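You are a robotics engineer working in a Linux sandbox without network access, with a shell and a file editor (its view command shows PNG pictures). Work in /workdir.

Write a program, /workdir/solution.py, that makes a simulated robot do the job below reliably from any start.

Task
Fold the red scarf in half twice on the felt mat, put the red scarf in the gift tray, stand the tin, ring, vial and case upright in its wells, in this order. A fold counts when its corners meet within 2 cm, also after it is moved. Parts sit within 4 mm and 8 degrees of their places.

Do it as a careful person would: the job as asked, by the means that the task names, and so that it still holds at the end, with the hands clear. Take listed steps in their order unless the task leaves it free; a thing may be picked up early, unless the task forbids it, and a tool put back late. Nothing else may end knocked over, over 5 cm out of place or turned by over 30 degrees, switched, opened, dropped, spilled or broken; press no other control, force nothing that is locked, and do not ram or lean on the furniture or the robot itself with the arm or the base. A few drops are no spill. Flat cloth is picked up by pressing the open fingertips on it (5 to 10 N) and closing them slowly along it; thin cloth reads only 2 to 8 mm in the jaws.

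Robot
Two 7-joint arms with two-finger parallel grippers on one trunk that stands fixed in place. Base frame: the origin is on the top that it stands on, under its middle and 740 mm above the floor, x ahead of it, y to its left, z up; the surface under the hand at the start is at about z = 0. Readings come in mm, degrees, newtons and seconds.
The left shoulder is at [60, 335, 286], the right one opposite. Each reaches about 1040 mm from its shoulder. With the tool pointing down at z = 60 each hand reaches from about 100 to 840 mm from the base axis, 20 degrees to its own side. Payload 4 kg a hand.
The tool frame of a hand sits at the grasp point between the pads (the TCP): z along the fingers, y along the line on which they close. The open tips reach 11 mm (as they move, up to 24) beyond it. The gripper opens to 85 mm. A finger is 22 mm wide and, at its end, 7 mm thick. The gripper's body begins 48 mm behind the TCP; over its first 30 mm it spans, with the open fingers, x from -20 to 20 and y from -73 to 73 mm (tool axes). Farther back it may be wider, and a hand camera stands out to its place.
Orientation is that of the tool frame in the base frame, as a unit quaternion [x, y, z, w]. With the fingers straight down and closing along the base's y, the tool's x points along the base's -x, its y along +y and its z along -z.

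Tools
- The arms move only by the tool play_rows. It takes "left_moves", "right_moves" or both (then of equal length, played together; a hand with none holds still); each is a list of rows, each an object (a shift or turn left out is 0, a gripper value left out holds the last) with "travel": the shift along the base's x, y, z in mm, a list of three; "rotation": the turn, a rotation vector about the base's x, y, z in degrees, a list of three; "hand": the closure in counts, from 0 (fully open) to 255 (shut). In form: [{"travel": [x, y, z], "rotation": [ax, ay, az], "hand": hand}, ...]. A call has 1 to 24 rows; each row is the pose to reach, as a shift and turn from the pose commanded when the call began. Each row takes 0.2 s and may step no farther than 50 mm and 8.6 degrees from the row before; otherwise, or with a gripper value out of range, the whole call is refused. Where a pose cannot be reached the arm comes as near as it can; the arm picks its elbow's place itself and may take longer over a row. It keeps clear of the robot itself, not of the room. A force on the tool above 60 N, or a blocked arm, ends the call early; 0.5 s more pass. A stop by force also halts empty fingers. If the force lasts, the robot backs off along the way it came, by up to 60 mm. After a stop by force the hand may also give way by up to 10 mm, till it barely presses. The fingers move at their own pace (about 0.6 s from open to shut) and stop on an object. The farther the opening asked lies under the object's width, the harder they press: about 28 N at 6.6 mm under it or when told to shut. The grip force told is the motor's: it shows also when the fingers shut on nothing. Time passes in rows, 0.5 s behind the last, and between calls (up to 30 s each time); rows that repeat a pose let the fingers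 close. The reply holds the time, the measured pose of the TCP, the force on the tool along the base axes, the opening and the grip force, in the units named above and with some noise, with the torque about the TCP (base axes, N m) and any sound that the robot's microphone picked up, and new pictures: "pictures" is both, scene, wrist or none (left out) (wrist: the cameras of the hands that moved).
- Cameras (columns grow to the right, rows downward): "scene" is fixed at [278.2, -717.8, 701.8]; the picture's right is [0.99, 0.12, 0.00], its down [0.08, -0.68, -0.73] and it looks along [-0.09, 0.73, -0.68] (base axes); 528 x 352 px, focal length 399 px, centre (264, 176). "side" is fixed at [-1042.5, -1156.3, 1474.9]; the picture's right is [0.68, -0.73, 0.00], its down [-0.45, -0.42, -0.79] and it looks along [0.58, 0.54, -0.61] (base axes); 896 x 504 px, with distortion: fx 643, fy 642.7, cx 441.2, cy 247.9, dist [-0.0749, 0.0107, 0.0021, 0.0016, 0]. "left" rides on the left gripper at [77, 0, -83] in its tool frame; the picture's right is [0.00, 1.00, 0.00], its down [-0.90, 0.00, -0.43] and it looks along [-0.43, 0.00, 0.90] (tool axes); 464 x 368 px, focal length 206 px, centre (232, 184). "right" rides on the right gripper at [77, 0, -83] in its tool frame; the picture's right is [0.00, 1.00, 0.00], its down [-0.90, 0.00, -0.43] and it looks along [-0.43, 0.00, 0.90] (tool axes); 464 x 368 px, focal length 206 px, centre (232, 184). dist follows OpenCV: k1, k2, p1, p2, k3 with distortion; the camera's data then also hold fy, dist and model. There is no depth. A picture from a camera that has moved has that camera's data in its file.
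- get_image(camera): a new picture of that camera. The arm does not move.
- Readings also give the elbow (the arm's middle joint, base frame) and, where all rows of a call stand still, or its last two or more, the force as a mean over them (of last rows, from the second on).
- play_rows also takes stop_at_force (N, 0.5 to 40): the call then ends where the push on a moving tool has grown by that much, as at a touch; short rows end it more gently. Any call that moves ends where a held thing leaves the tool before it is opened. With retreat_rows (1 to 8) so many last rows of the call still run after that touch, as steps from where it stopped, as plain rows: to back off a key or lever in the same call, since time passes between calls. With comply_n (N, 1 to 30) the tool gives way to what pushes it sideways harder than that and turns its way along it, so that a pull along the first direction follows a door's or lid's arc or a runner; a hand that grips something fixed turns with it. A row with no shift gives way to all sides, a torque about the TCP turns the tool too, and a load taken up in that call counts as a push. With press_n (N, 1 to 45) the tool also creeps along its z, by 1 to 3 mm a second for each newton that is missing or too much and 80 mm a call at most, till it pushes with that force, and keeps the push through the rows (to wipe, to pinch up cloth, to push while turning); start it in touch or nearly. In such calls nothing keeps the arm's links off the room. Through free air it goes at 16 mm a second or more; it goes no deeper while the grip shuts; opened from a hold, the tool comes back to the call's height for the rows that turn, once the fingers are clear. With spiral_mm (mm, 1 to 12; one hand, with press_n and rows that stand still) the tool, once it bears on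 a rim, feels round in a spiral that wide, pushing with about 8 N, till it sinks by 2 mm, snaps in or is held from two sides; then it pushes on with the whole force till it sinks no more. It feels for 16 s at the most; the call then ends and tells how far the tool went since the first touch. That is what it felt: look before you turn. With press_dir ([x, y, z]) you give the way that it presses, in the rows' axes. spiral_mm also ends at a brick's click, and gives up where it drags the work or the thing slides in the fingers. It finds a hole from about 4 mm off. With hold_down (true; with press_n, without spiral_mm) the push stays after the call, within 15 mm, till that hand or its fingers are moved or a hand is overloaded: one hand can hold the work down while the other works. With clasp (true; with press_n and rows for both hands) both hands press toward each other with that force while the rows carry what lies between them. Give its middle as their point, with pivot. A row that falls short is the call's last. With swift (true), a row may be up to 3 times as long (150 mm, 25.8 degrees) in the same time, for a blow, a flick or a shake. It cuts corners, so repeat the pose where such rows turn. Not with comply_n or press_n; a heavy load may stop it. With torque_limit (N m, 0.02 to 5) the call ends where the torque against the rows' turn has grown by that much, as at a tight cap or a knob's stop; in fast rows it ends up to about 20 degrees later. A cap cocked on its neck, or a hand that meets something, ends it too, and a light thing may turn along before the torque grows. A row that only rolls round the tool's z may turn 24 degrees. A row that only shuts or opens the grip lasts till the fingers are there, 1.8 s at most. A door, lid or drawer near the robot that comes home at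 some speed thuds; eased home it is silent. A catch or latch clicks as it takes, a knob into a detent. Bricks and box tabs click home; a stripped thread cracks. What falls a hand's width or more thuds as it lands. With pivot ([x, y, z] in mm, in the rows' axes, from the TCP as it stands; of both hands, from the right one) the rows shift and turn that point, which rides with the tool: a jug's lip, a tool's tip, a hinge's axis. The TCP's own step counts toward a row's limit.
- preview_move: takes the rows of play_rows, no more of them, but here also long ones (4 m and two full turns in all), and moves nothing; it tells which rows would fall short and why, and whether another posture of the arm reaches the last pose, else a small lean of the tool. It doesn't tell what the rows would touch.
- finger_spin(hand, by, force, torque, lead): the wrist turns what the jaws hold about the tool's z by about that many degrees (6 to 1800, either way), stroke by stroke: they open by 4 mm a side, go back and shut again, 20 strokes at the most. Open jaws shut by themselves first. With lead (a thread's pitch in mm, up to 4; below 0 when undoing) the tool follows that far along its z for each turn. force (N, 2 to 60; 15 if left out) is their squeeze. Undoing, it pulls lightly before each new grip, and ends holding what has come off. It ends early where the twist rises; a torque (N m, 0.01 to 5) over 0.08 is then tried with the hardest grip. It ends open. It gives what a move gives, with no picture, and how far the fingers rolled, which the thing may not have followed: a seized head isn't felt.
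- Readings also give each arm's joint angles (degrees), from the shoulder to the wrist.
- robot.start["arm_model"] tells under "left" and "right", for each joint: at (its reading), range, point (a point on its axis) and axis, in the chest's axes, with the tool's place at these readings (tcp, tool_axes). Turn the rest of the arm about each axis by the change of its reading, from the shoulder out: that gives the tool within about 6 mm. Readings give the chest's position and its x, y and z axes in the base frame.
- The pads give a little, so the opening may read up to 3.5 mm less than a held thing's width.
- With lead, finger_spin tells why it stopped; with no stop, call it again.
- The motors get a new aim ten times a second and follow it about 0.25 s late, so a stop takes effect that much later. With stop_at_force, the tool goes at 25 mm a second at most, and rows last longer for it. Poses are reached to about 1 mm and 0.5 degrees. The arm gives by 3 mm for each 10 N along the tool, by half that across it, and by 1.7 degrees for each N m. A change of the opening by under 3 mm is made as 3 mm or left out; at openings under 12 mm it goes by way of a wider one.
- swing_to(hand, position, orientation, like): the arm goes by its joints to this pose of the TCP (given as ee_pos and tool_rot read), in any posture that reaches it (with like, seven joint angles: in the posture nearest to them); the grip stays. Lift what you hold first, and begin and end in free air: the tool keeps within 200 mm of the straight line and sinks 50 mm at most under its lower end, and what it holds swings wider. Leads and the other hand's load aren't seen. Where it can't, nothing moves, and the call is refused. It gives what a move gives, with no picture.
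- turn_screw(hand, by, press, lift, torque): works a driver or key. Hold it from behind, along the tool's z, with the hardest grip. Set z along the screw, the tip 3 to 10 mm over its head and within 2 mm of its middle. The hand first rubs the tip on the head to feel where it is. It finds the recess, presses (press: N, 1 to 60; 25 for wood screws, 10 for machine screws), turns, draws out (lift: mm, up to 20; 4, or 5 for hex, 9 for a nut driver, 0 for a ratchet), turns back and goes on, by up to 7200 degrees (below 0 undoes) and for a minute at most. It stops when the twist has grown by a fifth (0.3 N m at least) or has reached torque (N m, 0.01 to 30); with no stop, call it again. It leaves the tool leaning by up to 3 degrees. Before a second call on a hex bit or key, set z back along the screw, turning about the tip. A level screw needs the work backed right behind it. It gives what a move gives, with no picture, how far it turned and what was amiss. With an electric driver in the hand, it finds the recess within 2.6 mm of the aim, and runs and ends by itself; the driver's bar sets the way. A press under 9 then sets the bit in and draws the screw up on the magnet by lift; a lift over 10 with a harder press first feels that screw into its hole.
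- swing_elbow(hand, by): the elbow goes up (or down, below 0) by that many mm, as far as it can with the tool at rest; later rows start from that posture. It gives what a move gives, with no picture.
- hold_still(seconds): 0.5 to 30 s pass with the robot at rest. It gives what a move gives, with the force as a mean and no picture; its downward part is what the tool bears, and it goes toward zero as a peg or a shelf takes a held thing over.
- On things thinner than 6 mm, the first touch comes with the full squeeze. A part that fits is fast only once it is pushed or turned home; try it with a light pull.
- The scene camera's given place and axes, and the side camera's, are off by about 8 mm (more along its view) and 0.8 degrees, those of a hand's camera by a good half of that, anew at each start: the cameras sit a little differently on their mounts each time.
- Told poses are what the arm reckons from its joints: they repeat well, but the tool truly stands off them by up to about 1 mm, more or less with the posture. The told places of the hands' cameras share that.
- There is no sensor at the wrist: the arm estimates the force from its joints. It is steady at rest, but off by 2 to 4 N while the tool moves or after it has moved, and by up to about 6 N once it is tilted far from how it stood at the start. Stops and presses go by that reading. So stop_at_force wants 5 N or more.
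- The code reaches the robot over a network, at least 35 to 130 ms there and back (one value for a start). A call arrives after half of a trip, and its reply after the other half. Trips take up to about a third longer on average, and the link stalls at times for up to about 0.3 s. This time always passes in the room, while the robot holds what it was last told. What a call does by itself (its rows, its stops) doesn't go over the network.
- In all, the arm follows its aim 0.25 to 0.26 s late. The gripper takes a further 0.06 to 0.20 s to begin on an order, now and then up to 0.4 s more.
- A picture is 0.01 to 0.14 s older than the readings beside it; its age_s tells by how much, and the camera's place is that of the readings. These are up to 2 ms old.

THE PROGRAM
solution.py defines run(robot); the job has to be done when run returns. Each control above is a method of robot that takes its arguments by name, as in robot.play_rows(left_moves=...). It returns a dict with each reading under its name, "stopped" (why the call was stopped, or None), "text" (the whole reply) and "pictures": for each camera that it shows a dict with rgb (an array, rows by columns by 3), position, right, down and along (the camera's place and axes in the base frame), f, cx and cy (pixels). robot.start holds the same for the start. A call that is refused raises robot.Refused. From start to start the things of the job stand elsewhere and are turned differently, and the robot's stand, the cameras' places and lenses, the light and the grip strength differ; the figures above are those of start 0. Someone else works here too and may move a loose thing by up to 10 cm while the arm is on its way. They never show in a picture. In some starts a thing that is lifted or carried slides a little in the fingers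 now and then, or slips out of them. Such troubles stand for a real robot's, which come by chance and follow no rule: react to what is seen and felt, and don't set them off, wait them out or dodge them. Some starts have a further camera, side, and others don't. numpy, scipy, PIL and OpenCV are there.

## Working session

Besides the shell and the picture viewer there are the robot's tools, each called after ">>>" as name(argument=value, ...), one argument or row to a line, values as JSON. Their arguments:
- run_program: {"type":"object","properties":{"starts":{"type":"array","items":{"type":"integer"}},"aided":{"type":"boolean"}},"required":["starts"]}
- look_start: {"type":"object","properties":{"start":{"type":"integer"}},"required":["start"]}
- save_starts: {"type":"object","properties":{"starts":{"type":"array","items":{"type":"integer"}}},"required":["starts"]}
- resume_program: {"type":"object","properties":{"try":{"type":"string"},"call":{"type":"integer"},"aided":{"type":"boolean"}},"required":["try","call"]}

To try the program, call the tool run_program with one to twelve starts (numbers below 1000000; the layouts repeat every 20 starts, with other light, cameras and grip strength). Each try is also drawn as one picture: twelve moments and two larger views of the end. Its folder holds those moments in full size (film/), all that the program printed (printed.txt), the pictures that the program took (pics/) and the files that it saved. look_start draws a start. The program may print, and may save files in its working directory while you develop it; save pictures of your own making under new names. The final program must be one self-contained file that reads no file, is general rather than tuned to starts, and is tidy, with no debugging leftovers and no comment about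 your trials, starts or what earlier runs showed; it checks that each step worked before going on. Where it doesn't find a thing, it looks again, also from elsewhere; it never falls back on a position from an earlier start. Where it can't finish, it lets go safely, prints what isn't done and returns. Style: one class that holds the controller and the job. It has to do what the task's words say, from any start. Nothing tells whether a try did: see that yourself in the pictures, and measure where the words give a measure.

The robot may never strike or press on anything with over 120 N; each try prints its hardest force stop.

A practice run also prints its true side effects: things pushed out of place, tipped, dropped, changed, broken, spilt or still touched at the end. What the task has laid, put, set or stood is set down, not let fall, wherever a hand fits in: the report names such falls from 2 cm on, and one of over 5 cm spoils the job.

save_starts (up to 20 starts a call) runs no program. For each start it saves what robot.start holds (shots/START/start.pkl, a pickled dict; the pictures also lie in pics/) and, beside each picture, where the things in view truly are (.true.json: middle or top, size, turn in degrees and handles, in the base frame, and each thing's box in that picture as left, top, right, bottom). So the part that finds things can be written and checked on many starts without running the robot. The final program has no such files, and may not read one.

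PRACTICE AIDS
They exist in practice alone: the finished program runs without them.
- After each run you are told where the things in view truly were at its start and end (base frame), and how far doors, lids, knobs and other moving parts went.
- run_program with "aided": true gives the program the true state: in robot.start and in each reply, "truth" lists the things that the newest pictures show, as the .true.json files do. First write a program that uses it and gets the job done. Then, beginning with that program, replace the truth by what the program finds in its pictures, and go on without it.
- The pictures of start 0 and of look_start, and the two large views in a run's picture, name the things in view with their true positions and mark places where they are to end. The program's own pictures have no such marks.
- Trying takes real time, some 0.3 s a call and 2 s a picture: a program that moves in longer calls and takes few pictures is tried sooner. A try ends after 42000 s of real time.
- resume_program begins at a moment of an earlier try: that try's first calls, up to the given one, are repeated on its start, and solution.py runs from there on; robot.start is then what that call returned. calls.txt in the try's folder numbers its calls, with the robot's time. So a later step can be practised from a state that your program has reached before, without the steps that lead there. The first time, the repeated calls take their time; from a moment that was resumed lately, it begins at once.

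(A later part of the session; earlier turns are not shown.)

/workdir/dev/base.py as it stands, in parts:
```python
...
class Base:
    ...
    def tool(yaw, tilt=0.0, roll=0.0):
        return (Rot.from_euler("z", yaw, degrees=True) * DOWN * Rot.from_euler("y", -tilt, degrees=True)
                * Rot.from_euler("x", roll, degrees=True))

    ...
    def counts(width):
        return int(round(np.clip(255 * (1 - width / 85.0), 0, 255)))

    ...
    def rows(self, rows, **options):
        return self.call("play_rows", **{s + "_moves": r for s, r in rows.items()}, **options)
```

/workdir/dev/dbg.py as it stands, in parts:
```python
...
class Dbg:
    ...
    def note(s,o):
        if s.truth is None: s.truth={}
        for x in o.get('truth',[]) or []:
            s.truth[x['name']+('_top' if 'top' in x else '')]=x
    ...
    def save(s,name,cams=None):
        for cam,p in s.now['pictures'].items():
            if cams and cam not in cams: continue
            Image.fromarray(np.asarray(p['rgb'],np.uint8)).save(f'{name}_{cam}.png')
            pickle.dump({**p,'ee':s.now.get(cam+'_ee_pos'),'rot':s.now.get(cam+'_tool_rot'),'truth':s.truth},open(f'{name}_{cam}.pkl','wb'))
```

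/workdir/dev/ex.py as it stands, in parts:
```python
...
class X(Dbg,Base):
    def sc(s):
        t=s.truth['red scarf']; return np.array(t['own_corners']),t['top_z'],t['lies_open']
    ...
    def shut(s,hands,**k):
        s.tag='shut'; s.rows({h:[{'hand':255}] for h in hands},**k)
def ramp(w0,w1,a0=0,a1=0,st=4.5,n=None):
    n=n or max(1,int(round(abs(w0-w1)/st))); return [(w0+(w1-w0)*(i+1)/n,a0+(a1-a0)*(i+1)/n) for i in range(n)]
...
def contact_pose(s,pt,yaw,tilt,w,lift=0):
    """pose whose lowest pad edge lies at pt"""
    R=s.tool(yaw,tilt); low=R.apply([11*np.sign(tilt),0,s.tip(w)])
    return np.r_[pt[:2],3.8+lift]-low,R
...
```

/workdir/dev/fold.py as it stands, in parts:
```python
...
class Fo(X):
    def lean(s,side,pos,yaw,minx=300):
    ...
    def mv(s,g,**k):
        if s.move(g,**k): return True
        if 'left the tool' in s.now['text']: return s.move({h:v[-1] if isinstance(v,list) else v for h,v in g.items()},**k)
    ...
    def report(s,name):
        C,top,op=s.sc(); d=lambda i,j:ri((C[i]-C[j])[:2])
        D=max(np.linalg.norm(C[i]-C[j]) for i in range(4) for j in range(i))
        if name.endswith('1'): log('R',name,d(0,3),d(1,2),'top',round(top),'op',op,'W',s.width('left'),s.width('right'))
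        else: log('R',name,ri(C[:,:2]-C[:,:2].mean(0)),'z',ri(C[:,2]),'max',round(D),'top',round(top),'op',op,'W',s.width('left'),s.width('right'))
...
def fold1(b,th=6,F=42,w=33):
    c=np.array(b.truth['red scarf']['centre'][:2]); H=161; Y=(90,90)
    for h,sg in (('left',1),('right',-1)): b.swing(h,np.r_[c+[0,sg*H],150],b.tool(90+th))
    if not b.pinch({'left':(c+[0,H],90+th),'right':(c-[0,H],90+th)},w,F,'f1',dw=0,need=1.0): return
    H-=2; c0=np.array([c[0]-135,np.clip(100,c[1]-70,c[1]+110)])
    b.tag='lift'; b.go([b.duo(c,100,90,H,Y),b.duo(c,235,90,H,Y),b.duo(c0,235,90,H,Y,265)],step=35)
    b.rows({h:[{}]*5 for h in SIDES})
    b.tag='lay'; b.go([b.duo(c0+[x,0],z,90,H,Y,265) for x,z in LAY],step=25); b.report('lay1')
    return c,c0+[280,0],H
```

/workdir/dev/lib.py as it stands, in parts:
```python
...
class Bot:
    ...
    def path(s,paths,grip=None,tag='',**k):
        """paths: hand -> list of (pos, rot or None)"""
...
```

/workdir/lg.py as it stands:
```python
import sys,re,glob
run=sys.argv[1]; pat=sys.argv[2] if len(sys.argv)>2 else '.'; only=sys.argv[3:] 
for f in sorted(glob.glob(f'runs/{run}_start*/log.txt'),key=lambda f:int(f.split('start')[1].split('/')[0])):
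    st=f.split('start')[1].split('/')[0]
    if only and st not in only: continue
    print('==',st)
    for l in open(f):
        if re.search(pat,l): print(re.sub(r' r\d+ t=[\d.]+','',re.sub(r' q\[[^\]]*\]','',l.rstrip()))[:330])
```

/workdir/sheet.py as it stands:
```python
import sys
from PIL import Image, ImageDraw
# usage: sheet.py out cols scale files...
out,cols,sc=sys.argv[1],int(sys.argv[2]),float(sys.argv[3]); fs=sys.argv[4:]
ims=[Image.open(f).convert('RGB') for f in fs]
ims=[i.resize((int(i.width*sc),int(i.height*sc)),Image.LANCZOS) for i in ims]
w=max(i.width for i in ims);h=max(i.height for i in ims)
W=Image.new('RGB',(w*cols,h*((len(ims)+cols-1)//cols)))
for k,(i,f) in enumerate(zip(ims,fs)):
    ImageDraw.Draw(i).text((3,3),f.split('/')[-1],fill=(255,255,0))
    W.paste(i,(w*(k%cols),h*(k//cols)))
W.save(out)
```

```bash
cd /workdir && python3 lg.py 021 '^(PAR|P [fp]|R (lay1|flipped|lift2|fold2))' | sed 's/w 33 F 42//'; grep -l -E 'reach|leant' runs/021*/log.txt; python3 sheet.py /tmp/s.png 6 0.55 runs/021_start{0,20,40,60,80,100}/flip_left.png runs/021_start{0,20,40,60,80,100}/f2_left.png
```

```text
== 0
PAR 90 50 18
P f1  {'left': [(2.0, 18)], 'right': [(2.0, 18)]}
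R lay1 [1,6] [-3,6] top 24 op 0.48 W 2.0 2.0
R flipped [[-130,-133],[-161,-133],[-164,-137],[-143,-103]] 45.0
P f2 w 50 F 8 {'left': [(2.0, 32)], 'right': [(2.0, 32)]}
R lift2 [[4,-38],[0,11],[15,52],[-20,-26]] z [94,35,14,73] max 121 top 236 op 0.09 W 2.0 2.0
R fold2 [[30,-42],[-15,14],[-36,56],[20,-28]] z [3,12,8,8] max 118 top 38 op 0.27 W 26.0 26.0
== 20
PAR 60 50 18
P f1  {'left': [(1.6, 19)], 'right': [(1.6, 19)]}
R lay1 [0,10] [-8,9] top 21 op 0.48 W 1.6 1.6
R flipped [[-85,-132],[-107,-244],[-86,-223],[-82,-107]] 48.0
P f2 w 50 F 8 {'left': [(0.0, 48), (0.0, 48), (0.0, 48)], 'right': [(2.0, 48)]}
== 40
PAR 35 50 18
P f1  {'left': [(0.0, 3), (1.6, 6)], 'right': [(0.0, 3), (1.6, 6)]}
R lay1 [2,9] [-5,9] top 14 op 0.45 W 1.6 1.6
R flipped [[-143,-188],[-150,-178],[-145,-186],[-150,-173]] 27.0
P f2 w 50 F 8 {'left': [(2.0, 30)], 'right': [(0.0, 30), (1.6, 29)]}
R lift2 [[-4,-94],[1,92],[15,83],[-12,-82]] z [66,3,3,66] max 196 top 220 op 0.12 W 2.0 1.6
R fold2 [[28,-139],[-22,121],[-32,145],[26,-127]] z [3,8,10,4] max 291 top 50 op 0.3 W 26.0 26.4
== 60
PAR 90 60 28
P f1  {'left': [(2.1, 22)], 'right': [(1.6, 22)]}
R lay1 [-6,8] [-3,2] top 25 op 0.48 W 2.1 1.6
R flipped [[-130,-164],[-159,-149],[-159,-152],[-134,-128]] 40.0
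P f2 w 60 F 8 {'left': [(2.1, 40)], 'right': [(2.1, 40)]}
R lift2 [[6,-34],[0,9],[7,8],[-13,16]] z [93,64,63,86] max 54 top 246 op 0.07 W 2.1 2.1
R fold2 [[16,-39],[-12,8],[-14,8],[10,23]] z [3,4,3,4] max 62 top 36 op 0.22 W 26.0 26.0
== 80
PAR 60 60 28
P f1  {'left': [(1.5, 23)], 'right': [(2.0, 23)]}
R lay1 [-12,3] [-8,3] top 25 op 0.47 W 1.5 2.0
R flipped [[-155,-175],[-157,-176],[-153,-178],[-152,-176]] 33.0
P f2 w 60 F 8 {'left': [(2.0, 31)], 'right': [(2.0, 31)]}
R lift2 [[-8,-10],[6,4],[7,6],[-6,-1]] z [74,62,65,77] max 24 top 234 op 0.06 W 2.0 2.0
R fold2 [[3,-11],[-4,1],[-2,5],[2,4]] z [8,4,3,9] max 17 top 34 op 0.22 W 26.0 26.0
== 100
PAR 35 60 28
P f1  {'left': [(1.9, 22)], 'right': [(1.6, 22)]}
R lay1 [3,8] [-8,8] top 26 op 0.48 W 1.9 1.6
R flipped [[-144,-203],[-156,-181],[-151,-186],[-160,-180]] 30.0
P f2 w 60 F 8 {'left': [(1.9, 20)], 'right': [(1.9, 20)]}
R lift2 [[-5,-18],[6,6],[12,8],[-13,4]] z [80,65,64,71] max 35 top 224 op 0.06 W 1.9 1.9
R fold2 [[10,-19],[-3,5],[-3,5],[-5,8]] z [3,4,3,4] max 31 top 39 op 0.23 W 25.9 25.9Traceback (most recent call last):
  File "/workdir/sheet.py", line 5, in <module>
    ims=[Image.open(f).convert('RGB') for f in fs]
         ~~~~~~~~~~^^^
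    fp = builtins.open(filename, "rb")
FileNotFoundError: [Errno 2] No such file or directory: 'runs/021_start20/f2_left.png'
```

View /tmp/s.png

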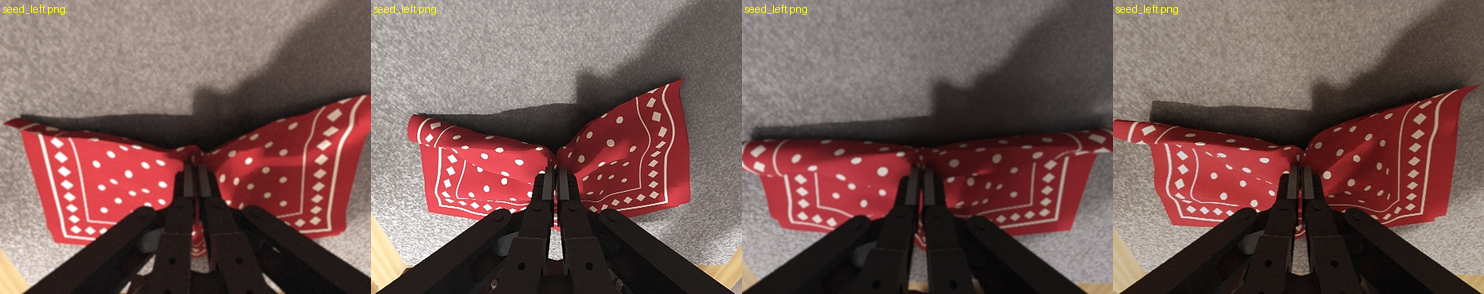

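```bash
cd /workdir
sed -i 's/^out,cols,sc=.*/import os\nout,cols,sc=sys.argv[1],int(sys.argv[2]),float(sys.argv[3]); fs=[f for f in sys.argv[4:] if os.path.exists(f)]/; s/f.split(.\/.)\[-1\]/f[5:]/' sheet.py && python3 sheet.py /tmp/s.png 3 1 runs/021_start{0,20,40,60,80,100}/flip_left.png; python3 lg.py 021 ' (flip|away) ' | cut -c1-300
```

```text
== 0
[12 away ] r[485,-66,170] F[1,0,0] w22.0 g0 S[[389,466,5],[389,105,4],[391,99,3],[388,459,5]] top25 op0.49
[13 flip ] l[520,124,56] F[0,2,0] w2.0 g4 S[[407,173,6],[382,152,4],[381,146,3],[402,211,19]] top49 op0.24
[14 flip ] l[545,124,39] F[0,1,0] w2.0 g4 S[[416,150,8],[384,150,4],[381,146,3],[411,184,23]] top56 op0.24
== 20
[13 away ] r[483,-49,170] F[4,27,-6] w21.2 g0 S[[477,352,4],[494,50,37],[535,65,40],[456,344,4]] top146 op0.14
[14 flip ] l[513,148,68] F[0,1,-1] w1.6 g30 S[[458,165,4],[438,39,15],[459,60,8],[451,212,4]] top53 op0.18
[15 flip ] l[545,124,40] F[2,0,0] w1.6 g30 S[[459,151,4],[438,39,15],[459,60,8],[464,178,4]] top50 op0.17
== 40
[20 away ] r[486,-65,171] F[0,-1,2] w21.6 g0 S[[399,467,4],[394,107,4],[400,98,3],[397,458,3]] top15 op0.45
[21 flip ] l[520,125,55] F[-4,1,1] w1.6 g7 S[[380,110,3],[395,105,4],[400,97,3],[376,128,4]] top33 op0.24
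[22 flip ] l[544,124,40] F[-4,0,2] w1.6 g6 S[[402,94,4],[395,105,4],[400,97,3],[396,109,5]] top27 op0.22
== 60
[12 away ] r[485,-65,170] F[-1,1,-2] w21.6 g0 S[[386,463,5],[391,103,3],[393,102,3],[392,455,5]] top25 op0.49
[13 flip ] l[520,123,55] F[0,0,-2] w2.1 g8 S[[415,137,5],[386,134,3],[386,131,3],[397,178,16]] top46 op0.23
[14 flip ] l[545,124,40] F[1,-1,-2] w2.1 g9 S[[417,124,4],[386,133,3],[386,131,3],[428,147,10]] top45 op0.23
== 80
[12 away ] r[485,-66,170] F[0,0,-2] w22.0 g0 S[[388,467,3],[387,107,3],[393,104,3],[399,464,3]] top26 op0.48
[13 flip ] l[520,124,56] F[1,0,0] w1.5 g24 S[[373,144,4],[386,108,3],[392,105,3],[374,140,4]] top44 op0.24
[14 flip ] l[545,124,40] F[1,0,1] w1.5 g24 S[[392,111,5],[388,107,3],[393,105,3],[398,106,5]] top38 op0.23
== 100
[12 away ] r[485,-65,170] F[-1,0,0] w21.8 g0 S[[388,466,4],[383,106,3],[394,97,3],[384,457,4]] top24 op0.49
[13 flip ] l[520,124,56] F[-2,2,2] w1.9 g8 S[[377,96,6],[386,104,3],[394,97,3],[363,125,3]] top42 op0.26
[14 flip ] l[545,124,40] F[-2,0,2] w1.9 g8 S[[402,80,3],[389,102,3],[394,97,3],[385,103,3]] top30 op0.25
```

View /tmp/s.png

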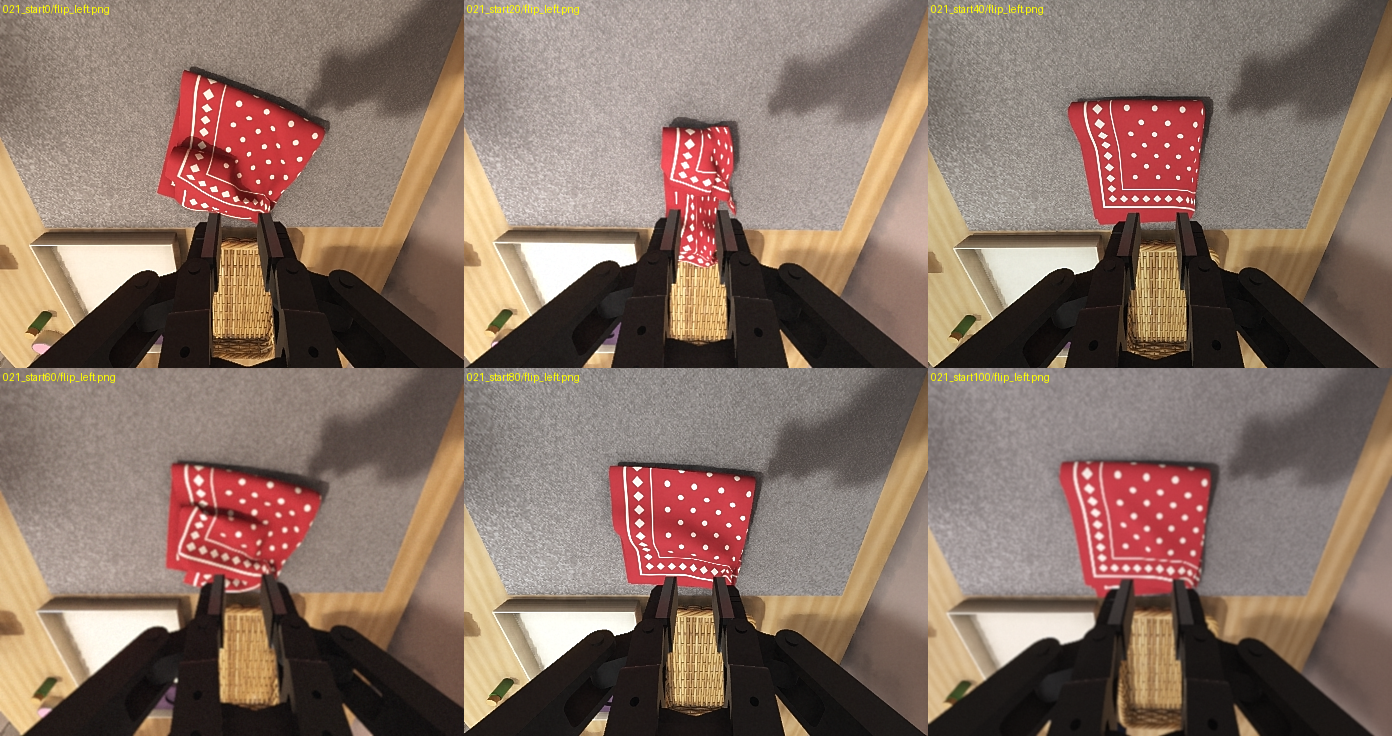

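```bash
cd /workdir && python3 lg.py 021 '^\[(4|5|6|7|8|9|1[0-3]) ' 20 | cut -c1-330
cat >> dev/fold.py <<'EOF'
def arc(b,O,H,beta,rho,dl,sg=1,ze=40,dyaw=0):
    P=[]
    for f in np.radians(np.arange(15,181,15)):
        s=H*rho*np.sin(f); yaw=90+np.degrees(f)*(1+dyaw/180) if sg>0 else 270-np.degrees(f)
        P.append((np.r_[O+[-s*np.cos(np.radians(beta))-dl*f/np.pi,sg*H*np.cos(f)],36+s*np.sin(np.radians(beta))+0.8*dl*f/np.pi],b.tool(yaw)))
    P.append((np.r_[O+[0,-sg*H],ze],b.tool(270 if sg>0 else 90)))
    return P
EOF
cat > solution.py <<'EOF'
import sys; sys.path.insert(0,'/workdir/dev')
from fold import *
def run(robot):
    b=Fo(robot); b.note(robot.start); k=START//20%12; rng=np.random.default_rng(k)
    r=fold1(b)
    if r is None: return
    c,O,H=r; bay=c+[-108,-390]
    b.tag='open'; b.rows({'right':[{'hand':b.counts(26)}]})
    b.tag='away'; b.mv({'right':[np.r_[O+[5,-H],110],np.r_[O+[-60,-H-190],170]]})
    for n in range(4):
        beta,rho,dl=((52,0.88,25),(rng.choice([35,45,55,65]),rng.choice([0.7,0.8,0.9]),rng.choice([0,20,45])))[n<3]
        C0=b.sc()[0]; y=b.pos('left')[1]; yt=C0[1:3,1].mean()+C0[[0,3],1].mean()-y; O[1]=(y+yt)/2; H=(y-yt)/2
        b.tag='flip'; b.mv({'left':arc(b,O,H,beta,rho,dl)},step=25); C=b.sc()[0]; m=C[1:3,:2].mean(0)
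        log('T',n,beta,rho,dl,'low',ri(m-C0[1:3,:2].mean(0)),'in',ri(C[0,:2]-m),'out',ri(C[3,:2]-m),'pre',ri(C0[0,:2]-C0[3,:2]),ri(C0[1,:2]-C0[2,:2]),'max',round(max(np.linalg.norm(p-q) for p in C for q in C)))
        if n<3: b.tag='unflip'; b.mv({'left':arc(b,O,H,55,0.85,35,-1,36)},step=25)
    b.tag='open'; b.rows({'left':[{'hand':b.counts(26)}]})
    b.tag='up'; b.mv({'left':[np.r_[O+[5,-H],110],(np.r_[O+[-80,-40],190],b.tool(180))]},pictures='wrist'); b.save('flip'); b.report('fold2')
    C=b.sc()[0]; Q=np.array(b.truth['red scarf']['corners']); Q=Q[np.argsort(Q[:,1])[2:],:2]; sp=Q.mean(0); log('R spine',ri(Q-O))
    w2=60; ins=(28,40)[k%2]; p=sp+[0,w2/2-ins]
    b.tag='down'; b.mv({'left':[b.contact_pose(p,180,0,w2,45),b.contact_pose(p,180,0,w2,5)]},grip=w2)
    b.rows({'left':[{}]*4},press_n=8,press_dir=[0,0,-1])
    b.rows({'left':[{'hand':b.counts(v),'travel':[0,(v-w2)/2,b.tip(v)-b.tip(w2)]} for v,_ in ramp(w2,8,st=4)]},press_n=8,press_dir=[0,0,-1]); b.shut(['left']); b.report('pinch3')
    p=b.pos('left')[:2]; q=bay+[-85,0]
    b.tag='lift3'; b.mv({'left':[np.r_[p+[0,-15],70],np.r_[p+[0,-110],190],np.r_[p+[0,-110],240]]},step=30); b.report('lift3')
    b.tag='carry'; b.mv({'left':[b.lean('left',np.r_[q,240],90,0)]},step=30); b.rows({'left':[{}]*5})
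    b.tag='lay3'; b.mv({'left':[b.lean('left',np.r_[q+[x,0],z],90,0) for x,z in ((0,185),(15,165),(130,58),(155,42))]},step=20)
    b.tag='open'; b.rows({'left':[{'hand':b.counts(20)}]})
    b.tag='up'; b.mv({'left':[np.r_[q+[155,0],110],np.r_[q+[85,60],220]]},pictures='wrist'); b.save('f3'); b.report('tray')
EOF
```

```text
== 20
[4 press ] l[400,514,27] F[-8,-3,42] w34.4 g9 r[402,193,27] F[-6,-12,36] w34.8 g6 S[[220,533,3],[222,173,3],[580,173,3],[580,533,3]] top3 op1.0
[5 slide ] l[404,515,28] F[1,1,1] w20.4 g0 r[402,196,28] F[-2,-2,6] w22.8 g0 S[[228,536,3],[229,176,3],[577,175,3],[577,535,3]] top15 op1.0 stopped in row 3 (right hand): the held thing left the tool; the commanded pose is now the measured one
[6 slide ] l[404,515,28] F[0,1,7] w22.4 g1 r[402,195,28] F[-2,-2,8] w22.8 g1 S[[227,536,3],[229,176,3],[577,175,3],[577,535,3]] top15 op1.0
[7 slide ] l[404,515,28] F[1,0,8] w6.4 g0 r[402,197,28] F[-2,-1,7] w4.8 g1 S[[237,538,3],[237,178,3],[568,175,3],[569,535,3]] top19 op0.95
[8 shut ] l[403,515,28] F[0,2,8] w1.6 g30 r[402,197,28] F[-2,0,7] w1.6 g33 S[[238,539,3],[240,179,3],[565,175,3],[566,535,3]] top17 op0.93
[9 lift ] l[265,441,233] F[1,1,-1] w1.6 g30 r[265,123,232] F[0,1,1] w1.6 g33 S[[260,466,50],[238,106,51],[271,97,54],[260,456,45]] top219 op0.09
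[10 lift ] l[265,441,233] F[1,1,-1] w1.6 g30 r[265,123,232] F[0,1,1] w1.6 g33 S[[276,466,51],[252,107,50],[276,97,54],[276,457,45]] top219 op0.1
[11 lay ] l[545,442,35] F[1,0,0] w1.6 g30 r[546,124,36] F[-1,1,1] w1.6 g33 S[[385,466,4],[388,105,4],[396,96,3],[385,456,3]] top21 op0.48
[12 open ] r[545,124,36] F[-1,1,0] w21.6 g0 S[[384,467,4],[387,107,4],[397,97,3],[385,457,3]] top22 op0.48
[13 away ] r[483,-49,170] F[4,27,-6] w21.2 g0 S[[477,352,4],[494,50,37],[535,65,40],[456,344,4]] top146 op0.14
```

>>> run_program(
  starts=[0,20,40,60,80,100,120,140,160,180],
  aided=true,
)

```text
start 0: the program ran to its end; ended at 116 s after 39 calls; force stops 0; side effects: none; picture: runs/022_start0/film.png
truly, at the start (base frame, mm): red scarf middle [400.0, 353.0, 3.0], its own corners [[220.0, 533.0, 3.0], [220.0, 173.0, 3.0], [580.0, 173.0, 3.0], [580.0, 533.0, 3.0]], 100% lying open; felt mat top [460.0, 373.0, 3.0], turned 90.0 degrees; gift tray top [292.0, -37.0, 4.0], turned 90.0 degrees; hair pin tin middle [81.0, -224.0, 13.0], turned -163.0 degrees; wooden scarf ring middle [187.0, -309.0, 13.0], turned 4.0 degrees; glitter vial middle [101.0, -143.0, 21.0], turned -26.0 degrees; brooch case middle [392.0, -306.0, 15.0], turned -133.0 degrees; small wicker basket middle [504.0, -78.0, 20.0], turned -91.0 degrees; gift tray middle [292.0, -77.0, 15.0], turned -90.0 degrees; bare hair stick middle [232.0, -446.0, 22.0], turned -90.0 degrees
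truly, at the end (base frame, mm): red scarf middle [308.0, -42.0, 17.0], its own corners [[237.0, 30.0, 40.0], [278.0, 52.0, 4.0], [306.0, 38.0, 4.0], [247.0, -13.0, 48.0]], 20% lying open; felt mat top [460.0, 373.0, 3.0], turned 90.0 degrees; gift tray top [292.0, -37.0, 4.0], turned 90.0 degrees; hair pin tin middle [81.0, -224.0, 13.0], turned -163.0 degrees; wooden scarf ring middle [187.0, -309.0, 13.0], turned 4.0 degrees; glitter vial middle [101.0, -143.0, 21.0], turned -26.0 degrees; brooch case middle [392.0, -306.0, 15.0], turned -133.0 degrees; small wicker basket middle [504.0, -82.0, 20.0], turned -91.0 degrees; gift tray middle [292.0, -77.0, 15.0], turned -90.0 degrees

start 20: the program ran to its end; ended at 140 s after 54 calls; force stops 0; side effects: none; picture: runs/022_start20/film.png
truly, at the start (base frame, mm): red scarf middle [400.0, 353.0, 3.0], its own corners [[220.0, 533.0, 3.0], [220.0, 173.0, 3.0], [580.0, 173.0, 3.0], [580.0, 533.0, 3.0]], 100% lying open; felt mat top [460.0, 373.0, 3.0], turned 90.0 degrees; gift tray top [292.0, -38.0, 4.0], turned 90.0 degrees; hair pin tin middle [81.0, -224.0, 13.0], turned -163.0 degrees; wooden scarf ring middle [187.0, -309.0, 13.0], turned 4.0 degrees; glitter vial middle [101.0, -143.0, 21.0], turned -26.0 degrees; brooch case middle [392.0, -306.0, 15.0], turned -133.0 degrees; small wicker basket middle [504.0, -79.0, 20.0], turned -91.0 degrees; gift tray middle [292.0, -78.0, 15.0], turned -90.0 degrees; hair stick pattern card middle [619.0, -645.0, 133.0], turned -90.0 degrees; bare hair stick middle [232.0, -447.0, 22.0], turned -90.0 degrees; bare hair stick middle [232.0, -485.0, 22.0], turned -90.0 degrees
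truly, at the end (base frame, mm): red scarf middle [321.0, -48.0, 15.0], its own corners [[220.0, -2.0, 24.0], [298.0, 48.0, 17.0], [258.0, 29.0, 12.0], [304.0, -54.0, 37.0]], 18% lying open; felt mat top [460.0, 373.0, 3.0], turned 90.0 degrees; gift tray top [292.0, -38.0, 4.0], turned 90.0 degrees; hair pin tin middle [81.0, -224.0, 13.0], turned -163.0 degrees; wooden scarf ring middle [187.0, -309.0, 13.0], turned 4.0 degrees; glitter vial middle [101.0, -143.0, 21.0], turned -26.0 degrees; brooch case middle [392.0, -306.0, 15.0], turned -133.0 degrees; small wicker basket middle [504.0, -79.0, 20.0], turned -91.0 degrees; gift tray middle [292.0, -78.0, 15.0], turned -90.0 degrees

start 40: the program ran to its end; ended at 112 s after 38 calls; force stops 0; side effects: none; picture: runs/022_start40/film.png
truly, at the start (base frame, mm): red scarf middle [400.0, 353.0, 3.0], its own corners [[220.0, 533.0, 3.0], [220.0, 173.0, 3.0], [580.0, 173.0, 3.0], [580.0, 533.0, 3.0]], 100% lying open; felt mat top [460.0, 373.0, 3.0], turned 90.0 degrees; gift tray top [292.0, -37.0, 4.0], turned 90.0 degrees; hair pin tin middle [81.0, -224.0, 13.0], turned -163.0 degrees; wooden scarf ring middle [187.0, -309.0, 13.0], turned 4.0 degrees; glitter vial middle [101.0, -143.0, 21.0], turned -26.0 degrees; brooch case middle [392.0, -306.0, 15.0], turned -133.0 degrees; small wicker basket middle [504.0, -78.0, 20.0], turned -91.0 degrees; gift tray middle [292.0, -77.0, 15.0], turned -90.0 degrees
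truly, at the end (base frame, mm): red scarf middle [320.0, -41.0, 14.0], its own corners [[239.0, 3.0, 25.0], [302.0, 51.0, 11.0], [272.0, 38.0, 8.0], [325.0, 0.0, 45.0]], 19% lying open; felt mat top [460.0, 373.0, 3.0], turned 90.0 degrees; gift tray top [292.0, -37.0, 4.0], turned 90.0 degrees; hair pin tin middle [81.0, -224.0, 13.0], turned -163.0 degrees; wooden scarf ring middle [187.0, -309.0, 13.0], turned 4.0 degrees; glitter vial middle [101.0, -143.0, 21.0], turned -26.0 degrees; brooch case middle [392.0, -306.0, 15.0], turned -133.0 degrees; small wicker basket middle [508.0, -78.0, 20.0], turned -83.0 degrees; gift tray middle [292.0, -77.0, 15.0], turned -90.0 degrees

start 60: the program ran to its end; ended at 114 s after 38 calls; force stops 0; side effects: scarf basket was pushed out of place; picture: runs/022_start60/film.png
truly, at the start (base frame, mm): red scarf middle [400.0, 353.0, 3.0], its own corners [[220.0, 533.0, 3.0], [220.0, 173.0, 3.0], [580.0, 173.0, 3.0], [580.0, 533.0, 3.0]], 100% lying open; felt mat top [460.0, 373.0, 3.0], turned 90.0 degrees; gift tray top [292.0, -38.0, 4.0], turned 90.0 degrees; hair pin tin middle [81.0, -224.0, 13.0], turned -163.0 degrees; wooden scarf ring middle [187.0, -309.0, 13.0], turned 4.0 degrees; glitter vial middle [101.0, -143.0, 21.0], turned -26.0 degrees; brooch case middle [392.0, -306.0, 15.0], turned -133.0 degrees; small wicker basket middle [504.0, -79.0, 20.0], turned -91.0 degrees; gift tray middle [292.0, -78.0, 15.0], turned -90.0 degrees; hair stick pattern card middle [619.0, -645.0, 133.0], turned -90.0 degrees; bare hair stick middle [232.0, -447.0, 22.0], turned -90.0 degrees; bare hair stick middle [232.0, -485.0, 22.0], turned -90.0 degrees; stick rest middle [210.0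, -485.0, 11.0], turned -90.0 degrees
truly, at the end (base frame, mm): red scarf middle [323.0, -42.0, 16.0], its own corners [[265.0, -4.0, 25.0], [296.0, 42.0, 9.0], [300.0, 14.0, 4.0], [328.0, -23.0, 33.0]], 18% lying open; felt mat top [460.0, 373.0, 3.0], turned 90.0 degrees; gift tray top [292.0, -38.0, 4.0], turned 90.0 degrees; hair pin tin middle [81.0, -224.0, 13.0], turned -163.0 degrees; wooden scarf ring middle [187.0, -309.0, 13.0], turned 4.0 degrees; glitter vial middle [101.0, -143.0, 21.0], turned -26.0 degrees; brooch case middle [392.0, -306.0, 15.0], turned -133.0 degrees; small wicker basket middle [546.0, -114.0, 20.0], turned -78.0 degrees; gift tray middle [292.0, -78.0, 15.0], turned -90.0 degrees

start 80: the program ran to its end; ended at 115 s after 38 calls; force stops 0; side effects: none; picture: runs/022_start80/film.png
truly, at the start (base frame, mm): red scarf middle [400.0, 353.0, 3.0], its own corners [[220.0, 533.0, 3.0], [220.0, 173.0, 3.0], [580.0, 173.0, 3.0], [580.0, 533.0, 3.0]], 100% lying open; felt mat top [460.0, 373.0, 3.0], turned 90.0 degrees; gift tray top [292.0, -37.0, 4.0], turned 90.0 degrees; hair pin tin middle [81.0, -224.0, 13.0], turned -163.0 degrees; wooden scarf ring middle [187.0, -309.0, 13.0], turned 4.0 degrees; glitter vial middle [101.0, -143.0, 21.0], turned -26.0 degrees; brooch case middle [392.0, -306.0, 15.0], turned -133.0 degrees; small wicker basket middle [504.0, -78.0, 20.0], turned -91.0 degrees; gift tray middle [292.0, -77.0, 15.0], turned -90.0 degrees; bare hair stick middle [232.0, -446.0, 22.0], turned -90.0 degrees
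truly, at the end (base frame, mm): red scarf middle [308.0, -41.0, 14.0], its own corners [[206.0, 22.0, 9.0], [276.0, 52.0, 4.0], [253.0, 35.0, 4.0], [259.0, 14.0, 20.0]], 22% lying open; felt mat top [460.0, 373.0, 3.0], turned 90.0 degrees; gift tray top [292.0, -37.0, 4.0], turned 90.0 degrees; hair pin tin middle [81.0, -224.0, 13.0], turned -163.0 degrees; wooden scarf ring middle [187.0, -309.0, 13.0], turned 4.0 degrees; glitter vial middle [101.0, -143.0, 21.0], turned -26.0 degrees; brooch case middle [392.0, -306.0, 15.0], turned -133.0 degrees; small wicker basket middle [504.0, -78.0, 20.0], turned -91.0 degrees; gift tray middle [292.0, -77.0, 15.0], turned -90.0 degrees

start 100: the program ran to its end; ended at 114 s after 38 calls; force stops 1, the hardest at 70 N; side effects: none; picture: runs/022_start100/film.png
truly, at the start (base frame, mm): red scarf middle [400.0, 353.0, 3.0], its own corners [[220.0, 533.0, 3.0], [220.0, 173.0, 3.0], [580.0, 173.0, 3.0], [580.0, 533.0, 3.0]], 100% lying open; felt mat top [460.0, 373.0, 3.0], turned 90.0 degrees; gift tray top [292.0, -37.0, 4.0], turned 90.0 degrees; hair pin tin middle [81.0, -224.0, 13.0], turned -163.0 degrees; wooden scarf ring middle [187.0, -309.0, 13.0], turned 4.0 degrees; glitter vial middle [101.0, -143.0, 21.0], turned -26.0 degrees; brooch case middle [392.0, -306.0, 15.0], turned -133.0 degrees; small wicker basket middle [504.0, -78.0, 20.0], turned -91.0 degrees; gift tray middle [292.0, -77.0, 15.0], turned -90.0 degrees
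truly, at the end (base frame, mm): red scarf middle [316.0, -43.0, 14.0], its own corners [[247.0, 24.0, 15.0], [295.0, 44.0, 5.0], [284.0, 37.0, 4.0], [316.0, -11.0, 12.0]], 21% lying open; felt mat top [460.0, 373.0, 3.0], turned 90.0 degrees; gift tray top [292.0, -37.0, 4.0], turned 90.0 degrees; hair pin tin middle [81.0, -224.0, 13.0], turned -163.0 degrees; wooden scarf ring middle [187.0, -309.0, 13.0], turned 4.0 degrees; glitter vial middle [101.0, -143.0, 21.0], turned -26.0 degrees; brooch case middle [392.0, -306.0, 15.0], turned -133.0 degrees; small wicker basket middle [496.0, -77.0, 20.0], turned -90.0 degrees; gift tray middle [292.0, -77.0, 15.0], turned -90.0 degrees

start 120: the program ran to its end; ended at 111 s after 38 calls; force stops 0; side effects: none; picture: runs/022_start120/film.png
truly, at the start (base frame, mm): red scarf middle [400.0, 353.0, 3.0], its own corners [[220.0, 533.0, 3.0], [220.0, 173.0, 3.0], [580.0, 173.0, 3.0], [580.0, 533.0, 3.0]], 100% lying open; felt mat top [460.0, 373.0, 3.0], turned 90.0 degrees; gift tray top [292.0, -37.0, 4.0], turned 90.0 degrees; hair pin tin middle [81.0, -224.0, 13.0], turned -163.0 degrees; wooden scarf ring middle [187.0, -309.0, 13.0], turned 4.0 degrees; glitter vial middle [101.0, -143.0, 21.0], turned -26.0 degrees; brooch case middle [392.0, -306.0, 15.0], turned -133.0 degrees; small wicker basket middle [504.0, -78.0, 20.0], turned -91.0 degrees; gift tray middle [292.0, -77.0, 15.0], turned -90.0 degrees; bare hair stick middle [232.0, -446.0, 22.0], turned -90.0 degrees
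truly, at the end (base frame, mm): red scarf middle [308.0, -40.0, 14.0], its own corners [[230.0, 32.0, 4.0], [286.0, 48.0, 5.0], [300.0, 42.0, 4.0], [270.0, 12.0, 14.0]], 20% lying open; felt mat top [460.0, 373.0, 3.0], turned 90.0 degrees; gift tray top [292.0, -37.0, 4.0], turned 90.0 degrees; hair pin tin middle [81.0, -224.0, 13.0], turned -163.0 degrees; wooden scarf ring middle [187.0, -309.0, 13.0], turned 4.0 degrees; glitter vial middle [101.0, -143.0, 21.0], turned -26.0 degrees; brooch case middle [392.0, -306.0, 15.0], turned -133.0 degrees; small wicker basket middle [536.0, -114.0, 20.0], turned -90.0 degrees; gift tray middle [292.0, -77.0, 15.0], turned -90.0 degrees

start 140: the program ran to its end; ended at 111 s after 38 calls; force stops 0; side effects: none; picture: runs/022_start140/film.png
truly, at the start (base frame, mm): red scarf middle [400.0, 353.0, 3.0], its own corners [[220.0, 533.0, 3.0], [220.0, 173.0, 3.0], [580.0, 173.0, 3.0], [580.0, 533.0, 3.0]], 100% lying open; felt mat top [460.0, 373.0, 3.0], turned 90.0 degrees; gift tray top [292.0, -37.0, 4.0], turned 90.0 degrees; hair pin tin middle [81.0, -224.0, 13.0], turned -163.0 degrees; wooden scarf ring middle [187.0, -309.0, 13.0], turned 4.0 degrees; glitter vial middle [101.0, -143.0, 21.0], turned -26.0 degrees; brooch case middle [392.0, -306.0, 15.0], turned -133.0 degrees; small wicker basket middle [504.0, -78.0, 20.0], turned -91.0 degrees; gift tray middle [292.0, -77.0, 15.0], turned -90.0 degrees; bare hair stick middle [232.0, -446.0, 22.0], turned -90.0 degrees
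truly, at the end (base frame, mm): red scarf middle [316.0, -44.0, 15.0], its own corners [[188.0, 5.0, 4.0], [296.0, 38.0, 10.0], [277.0, 14.0, 4.0], [288.0, 13.0, 19.0]], 21% lying open; felt mat top [460.0, 373.0, 3.0], turned 90.0 degrees; gift tray top [292.0, -37.0, 4.0], turned 90.0 degrees; hair pin tin middle [81.0, -224.0, 13.0], turned -163.0 degrees; wooden scarf ring middle [187.0, -309.0, 13.0], turned 4.0 degrees; glitter vial middle [101.0, -143.0, 21.0], turned -26.0 degrees; brooch case middle [392.0, -306.0, 15.0], turned -133.0 degrees; small wicker basket middle [504.0, -84.0, 20.0], turned -92.0 degrees; gift tray middle [292.0, -77.0, 15.0], turned -90.0 degrees

start 160: the program ran to its end; ended at 113 s after 38 calls; force stops 1, the hardest at 87 N; side effects: none; picture: runs/022_start160/film.png
truly, at the start (base frame, mm): red scarf middle [400.0, 353.0, 3.0], its own corners [[220.0, 533.0, 3.0], [220.0, 173.0, 3.0], [580.0, 173.0, 3.0], [580.0, 533.0, 3.0]], 100% lying open; felt mat top [460.0, 373.0, 3.0], turned 90.0 degrees; gift tray top [292.0, -37.0, 4.0], turned 90.0 degrees; hair pin tin middle [81.0, -224.0, 13.0], turned -163.0 degrees; wooden scarf ring middle [187.0, -309.0, 13.0], turned 4.0 degrees; glitter vial middle [101.0, -143.0, 21.0], turned -26.0 degrees; brooch case middle [392.0, -306.0, 15.0], turned -133.0 degrees; small wicker basket middle [504.0, -78.0, 20.0], turned -91.0 degrees; gift tray middle [292.0, -77.0, 15.0], turned -90.0 degrees
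truly, at the end (base frame, mm): red scarf middle [307.0, -44.0, 14.0], its own corners [[228.0, 17.0, 19.0], [306.0, 43.0, 4.0], [305.0, 41.0, 4.0], [303.0, -14.0, 38.0]], 20% lying open; felt mat top [460.0, 373.0, 3.0], turned 90.0 degrees; gift tray top [291.0, -37.0, 4.0], turned 90.0 degrees; hair pin tin middle [81.0, -224.0, 13.0], turned -163.0 degrees; wooden scarf ring middle [187.0, -309.0, 13.0], turned 4.0 degrees; glitter vial middle [101.0, -143.0, 21.0], turned -26.0 degrees; brooch case middle [392.0, -306.0, 15.0], turned -133.0 degrees; small wicker basket middle [494.0, -96.0, 20.0], turned -96.0 degrees; gift tray middle [291.0, -77.0, 15.0], turned -90.0 degrees

start 180: the program ran to its end; ended at 111 s after 38 calls; force stops 0; side effects: none; picture: runs/022_start180/film.png
truly, at the start (base frame, mm): red scarf middle [400.0, 353.0, 3.0], its own corners [[220.0, 533.0, 3.0], [220.0, 173.0, 3.0], [580.0, 173.0, 3.0], [580.0, 533.0, 3.0]], 100% lying open; felt mat top [460.0, 373.0, 3.0], turned 90.0 degrees; gift tray top [292.0, -38.0, 4.0], turned 90.0 degrees; hair pin tin middle [81.0, -224.0, 13.0], turned -163.0 degrees; wooden scarf ring middle [187.0, -309.0, 13.0], turned 4.0 degrees; glitter vial middle [101.0, -143.0, 21.0], turned -26.0 degrees; brooch case middle [392.0, -306.0, 15.0], turned -133.0 degrees; small wicker basket middle [504.0, -79.0, 20.0], turned -91.0 degrees; gift tray middle [292.0, -78.0, 15.0], turned -90.0 degrees
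truly, at the end (base frame, mm): red scarf middle [321.0, -40.0, 14.0], its own corners [[251.0, 24.0, 8.0], [269.0, 45.0, 6.0], [243.0, 19.0, 4.0], [280.0, 41.0, 7.0]], 19% lying open; felt mat top [460.0, 373.0, 3.0], turned 90.0 degrees; gift tray top [292.0, -38.0, 4.0], turned 90.0 degrees; hair pin tin middle [81.0, -224.0, 13.0], turned -163.0 degrees; wooden scarf ring middle [187.0, -309.0, 13.0], turned 4.0 degrees; glitter vial middle [101.0, -143.0, 21.0], turned -26.0 degrees; brooch case middle [392.0, -306.0, 15.0], turned -133.0 degrees; small wicker basket middle [504.0, -79.0, 20.0], turned -91.0 degrees; gift tray middle [292.0, -78.0, 15.0], turned -90.0 degrees
```

```bash
cd /workdir && python3 lg.py 022 '^(T |P f|R (fold2|tray))' | sed 's/w 33 F 42//; s/ op .*//'; grep -l -E 'reach|leant' runs/022*/log.txt; python3 sheet.py /tmp/s.png 5 0.62 runs/022_start{0,20,40,60,80}/flip_left.png runs/022_start{0,20,40,60,80}/f3_left.png
```

```text
== 0
P f1  {'left': [(2.0, 19)], 'right': [(1.6, 19)]}
T 0 65 0.8 20 low [-4,6] in [25,-22] out [10,20] pre [-4,3] [-2,3] max 46
T 1 45 0.7 0 low [4,-6] in [22,-54] out [20,12] pre [33,-24] [-6,9] max 73
T 2 35 0.7 0 low [1,-4] in [38,-15] out [47,11] pre [-2,21] [-4,11] max 57
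T 3 52 0.88 25 low [2,-6] in [36,-38] out [62,30] pre [-24,52] [-13,23] max 80
R fold2 [[8,-32],[-26,8],[-18,-7],[36,31]] z [40,4,3,41] max 75 top 41
R tray [[-30,3],[11,25],[39,11],[-20,-40]] z [40,4,4,48] max 90 top 58
== 20
P f1  {'left': [(0.0, 21), (0.0, 18), (2.0, 17)], 'right': [(1.6, 21)]}
T 0 45 0.8 45 low [2,-2] in [32,-2] out [32,10] pre [-10,10] [-6,10] max 36
T 1 65 0.7 0 low [-2,-2] in [48,-30] out [95,53] pre [-46,54] [-11,21] max 116
T 2 65 0.9 0 low [-1,-2] in [62,-33] out [106,31] pre [-64,53] [-16,34] max 118
T 3 52 0.88 25 low [1,-6] in [53,-56] out [97,24] pre [-61,45] [-22,44] max 111
R fold2 [[15,-52],[-46,25],[-26,-10],[58,38]] z [16,3,5,26] max 107 top 41
R tray [[-50,-7],[28,43],[-12,24],[34,-59]] z [24,17,12,37] max 104 top 40
== 40
P f1  {'left': [(2.0, 19)], 'right': [(2.0, 19)]}
T 0 65 0.7 0 low [-2,2] in [16,-30] out [9,-8] pre [-1,9] [-13,9] max 40
T 1 45 0.8 45 low [0,-4] in [24,-52] out [34,22] pre [-6,44] [-19,29] max 85
T 2 45 0.7 20 low [2,-4] in [32,-58] out [38,40] pre [-24,98] [-11,34] max 102
T 3 52 0.88 25 low [-1,-4] in [46,-50] out [51,44] pre [-10,81] [-14,44] max 96
R fold2 [[19,-47],[-35,21],[-11,-20],[27,47]] z [23,3,3,42] max 96 top 42
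R tray [[-46,-20],[18,28],[-12,15],[40,-23]] z [25,11,8,45] max 88 top 45
== 60
P f1  {'left': [(2.1, 21)], 'right': [(1.6, 21)]}
T 0 65 0.7 0 low [-4,2] in [12,-22] out [10,-6] pre [-8,3] [0,4] max 26
T 1 35 0.7 45 low [4,-7] in [23,-8] out [45,34] pre [-48,54] [-3,9] max 60
T 2 65 0.8 0 low [2,-2] in [54,-40] out [70,16] pre [4,41] [-18,31] max 82
T 3 52 0.88 25 low [4,-6] in [49,-32] out [68,36] pre [-23,67] [-21,30] max 83
R fold2 [[18,-27],[-35,8],[-21,-13],[39,33]] z [19,12,3,34] max 82 top 46
R tray [[-32,-11],[-1,35],[3,7],[31,-30]] z [25,9,4,33] max 76 top 45
== 80
P f1  {'left': [(1.5, 23)], 'right': [(1.5, 23)]}
T 0 55 0.9 45 low [2,0] in [6,-24] out [2,0] pre [-13,4] [-10,4] max 27
T 1 55 0.9 45 low [2,-2] in [-2,-30] out [9,18] pre [-22,67] [-13,12] max 54
T 2 65 0.7 20 low [2,-3] in [4,-56] out [20,9] pre [-29,38] [-21,24] max 70
T 3 52 0.88 25 low [2,-4] in [1,-44] out [21,6] pre [-28,30] [-24,27] max 62
R fold2 [[-6,-33],[-14,19],[8,-3],[14,18]] z [3,3,3,30] max 61 top 41
R tray [[-42,-9],[28,21],[4,4],[10,-17]] z [9,4,4,20] max 76 top 44
== 100
P f1  {'left': [(1.6, 21)], 'right': [(1.9, 21)]}
T 0 55 0.9 0 low [2,-3] in [12,-28] out [2,-6] pre [-3,7] [-8,7] max 31
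T 1 65 0.8 20 low [0,-2] in [4,-65] out [60,33] pre [-50,60] [-7,9] max 113
T 2 55 0.7 45 low [2,-4] in [29,-55] out [60,19] pre [-13,32] [-13,19] max 81
T 3 52 0.88 25 low [2,-8] in [39,-32] out [58,24] pre [-16,30] [-11,22] max 65
R fold2 [[8,-35],[-25,9],[-17,-2],[34,27]] z [20,4,3,7] max 68 top 38
R tray [[-38,0],[10,20],[-2,14],[30,-34]] z [15,5,4,12] max 77 top 37
== 120
P f1  {'left': [(2.1, 20)], 'right': [(1.5, 20)]}
T 0 45 0.8 20 low [2,-3] in [8,-18] out [9,-2] pre [-8,4] [-7,4] max 20
T 1 45 0.9 20 low [4,-4] in [26,63] out [12,30] pre [-6,66] [-9,11] max 69
T 2 55 0.8 20 low [4,-6] in [26,-29] out [34,-5] pre [3,21] [-14,25] max 47
T 3 52 0.88 25 low [2,-6] in [18,-41] out [38,3] pre [-19,35] [-17,30] max 58
R fold2 [[4,-32],[-19,20],[-6,-2],[22,14]] z [6,3,3,20] max 56 top 42
R tray [[-42,-2],[14,14],[28,8],[-2,-22]] z [4,5,4,14] max 71 top 38
== 140
P f1  {'left': [(2.1, 20)], 'right': [(2.1, 20)]}
T 0 65 0.8 45 low [0,0] in [112,54] out [13,38] pre [-3,6] [-4,6] max 125
T 1 65 0.8 45 low [0,-2] in [46,32] out [20,58] pre [2,89] [-4,8] max 66
T 2 65 0.7 0 low [2,-4] in [64,-16] out [40,22] pre [27,43] [-9,20] max 71
T 3 52 0.88 25 low [4,-8] in [32,-23] out [28,26] pre [24,48] [-10,22] max 59
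R fold2 [[17,-22],[-19,6],[-10,-8],[12,25]] z [3,4,3,33] max 56 top 41
R tray [[-74,-12],[34,20],[15,-4],[26,-4]] z [4,10,4,19] max 113 top 40
== 160
P f1  {'left': [(2.0, 19)], 'right': [(2.0, 19)]}
T 0 55 0.7 0 low [2,-2] in [24,36] out [8,0] pre [-2,5] [-1,4] max 58
T 1 65 0.7 0 low [2,-3] in [40,-38] out [70,25] pre [-45,66] [-8,14] max 75
T 2 55 0.9 20 low [3,-5] in [36,-73] out [62,9] pre [-42,33] [-7,16] max 88
T 3 52 0.88 25 low [2,-4] in [48,-59] out [80,26] pre [-50,62] [-4,17] max 91
R fold2 [[13,-44],[-30,12],[-29,0],[47,33]] z [29,4,3,27] max 86 top 36
R tray [[-58,-5],[20,21],[20,19],[18,-36]] z [19,4,4,38] max 84 top 45
== 180
P f1  {'left': [(2.9, 21)], 'right': [(2.5, 21)]}
T 0 45 0.9 45 low [2,-2] in [16,-25] out [-5,1] pre [4,11] [-11,11] max 35
T 1 45 0.7 20 low [2,-3] in [22,-19] out [6,7] pre [10,30] [-18,22] max 40
T 2 55 0.9 20 low [2,-2] in [28,14] out [8,30] pre [12,33] [-22,32] max 45
T 3 52 0.88 25 low [3,-5] in [32,-19] out [8,33] pre [11,33] [-26,38] max 59
R fold2 [[18,-15],[-18,10],[2,-20],[-2,26]] z [4,3,3,14] max 48 top 34
R tray [[-10,-8],[8,13],[-18,-13],[19,9]] z [8,6,4,7] max 43 top 43
```

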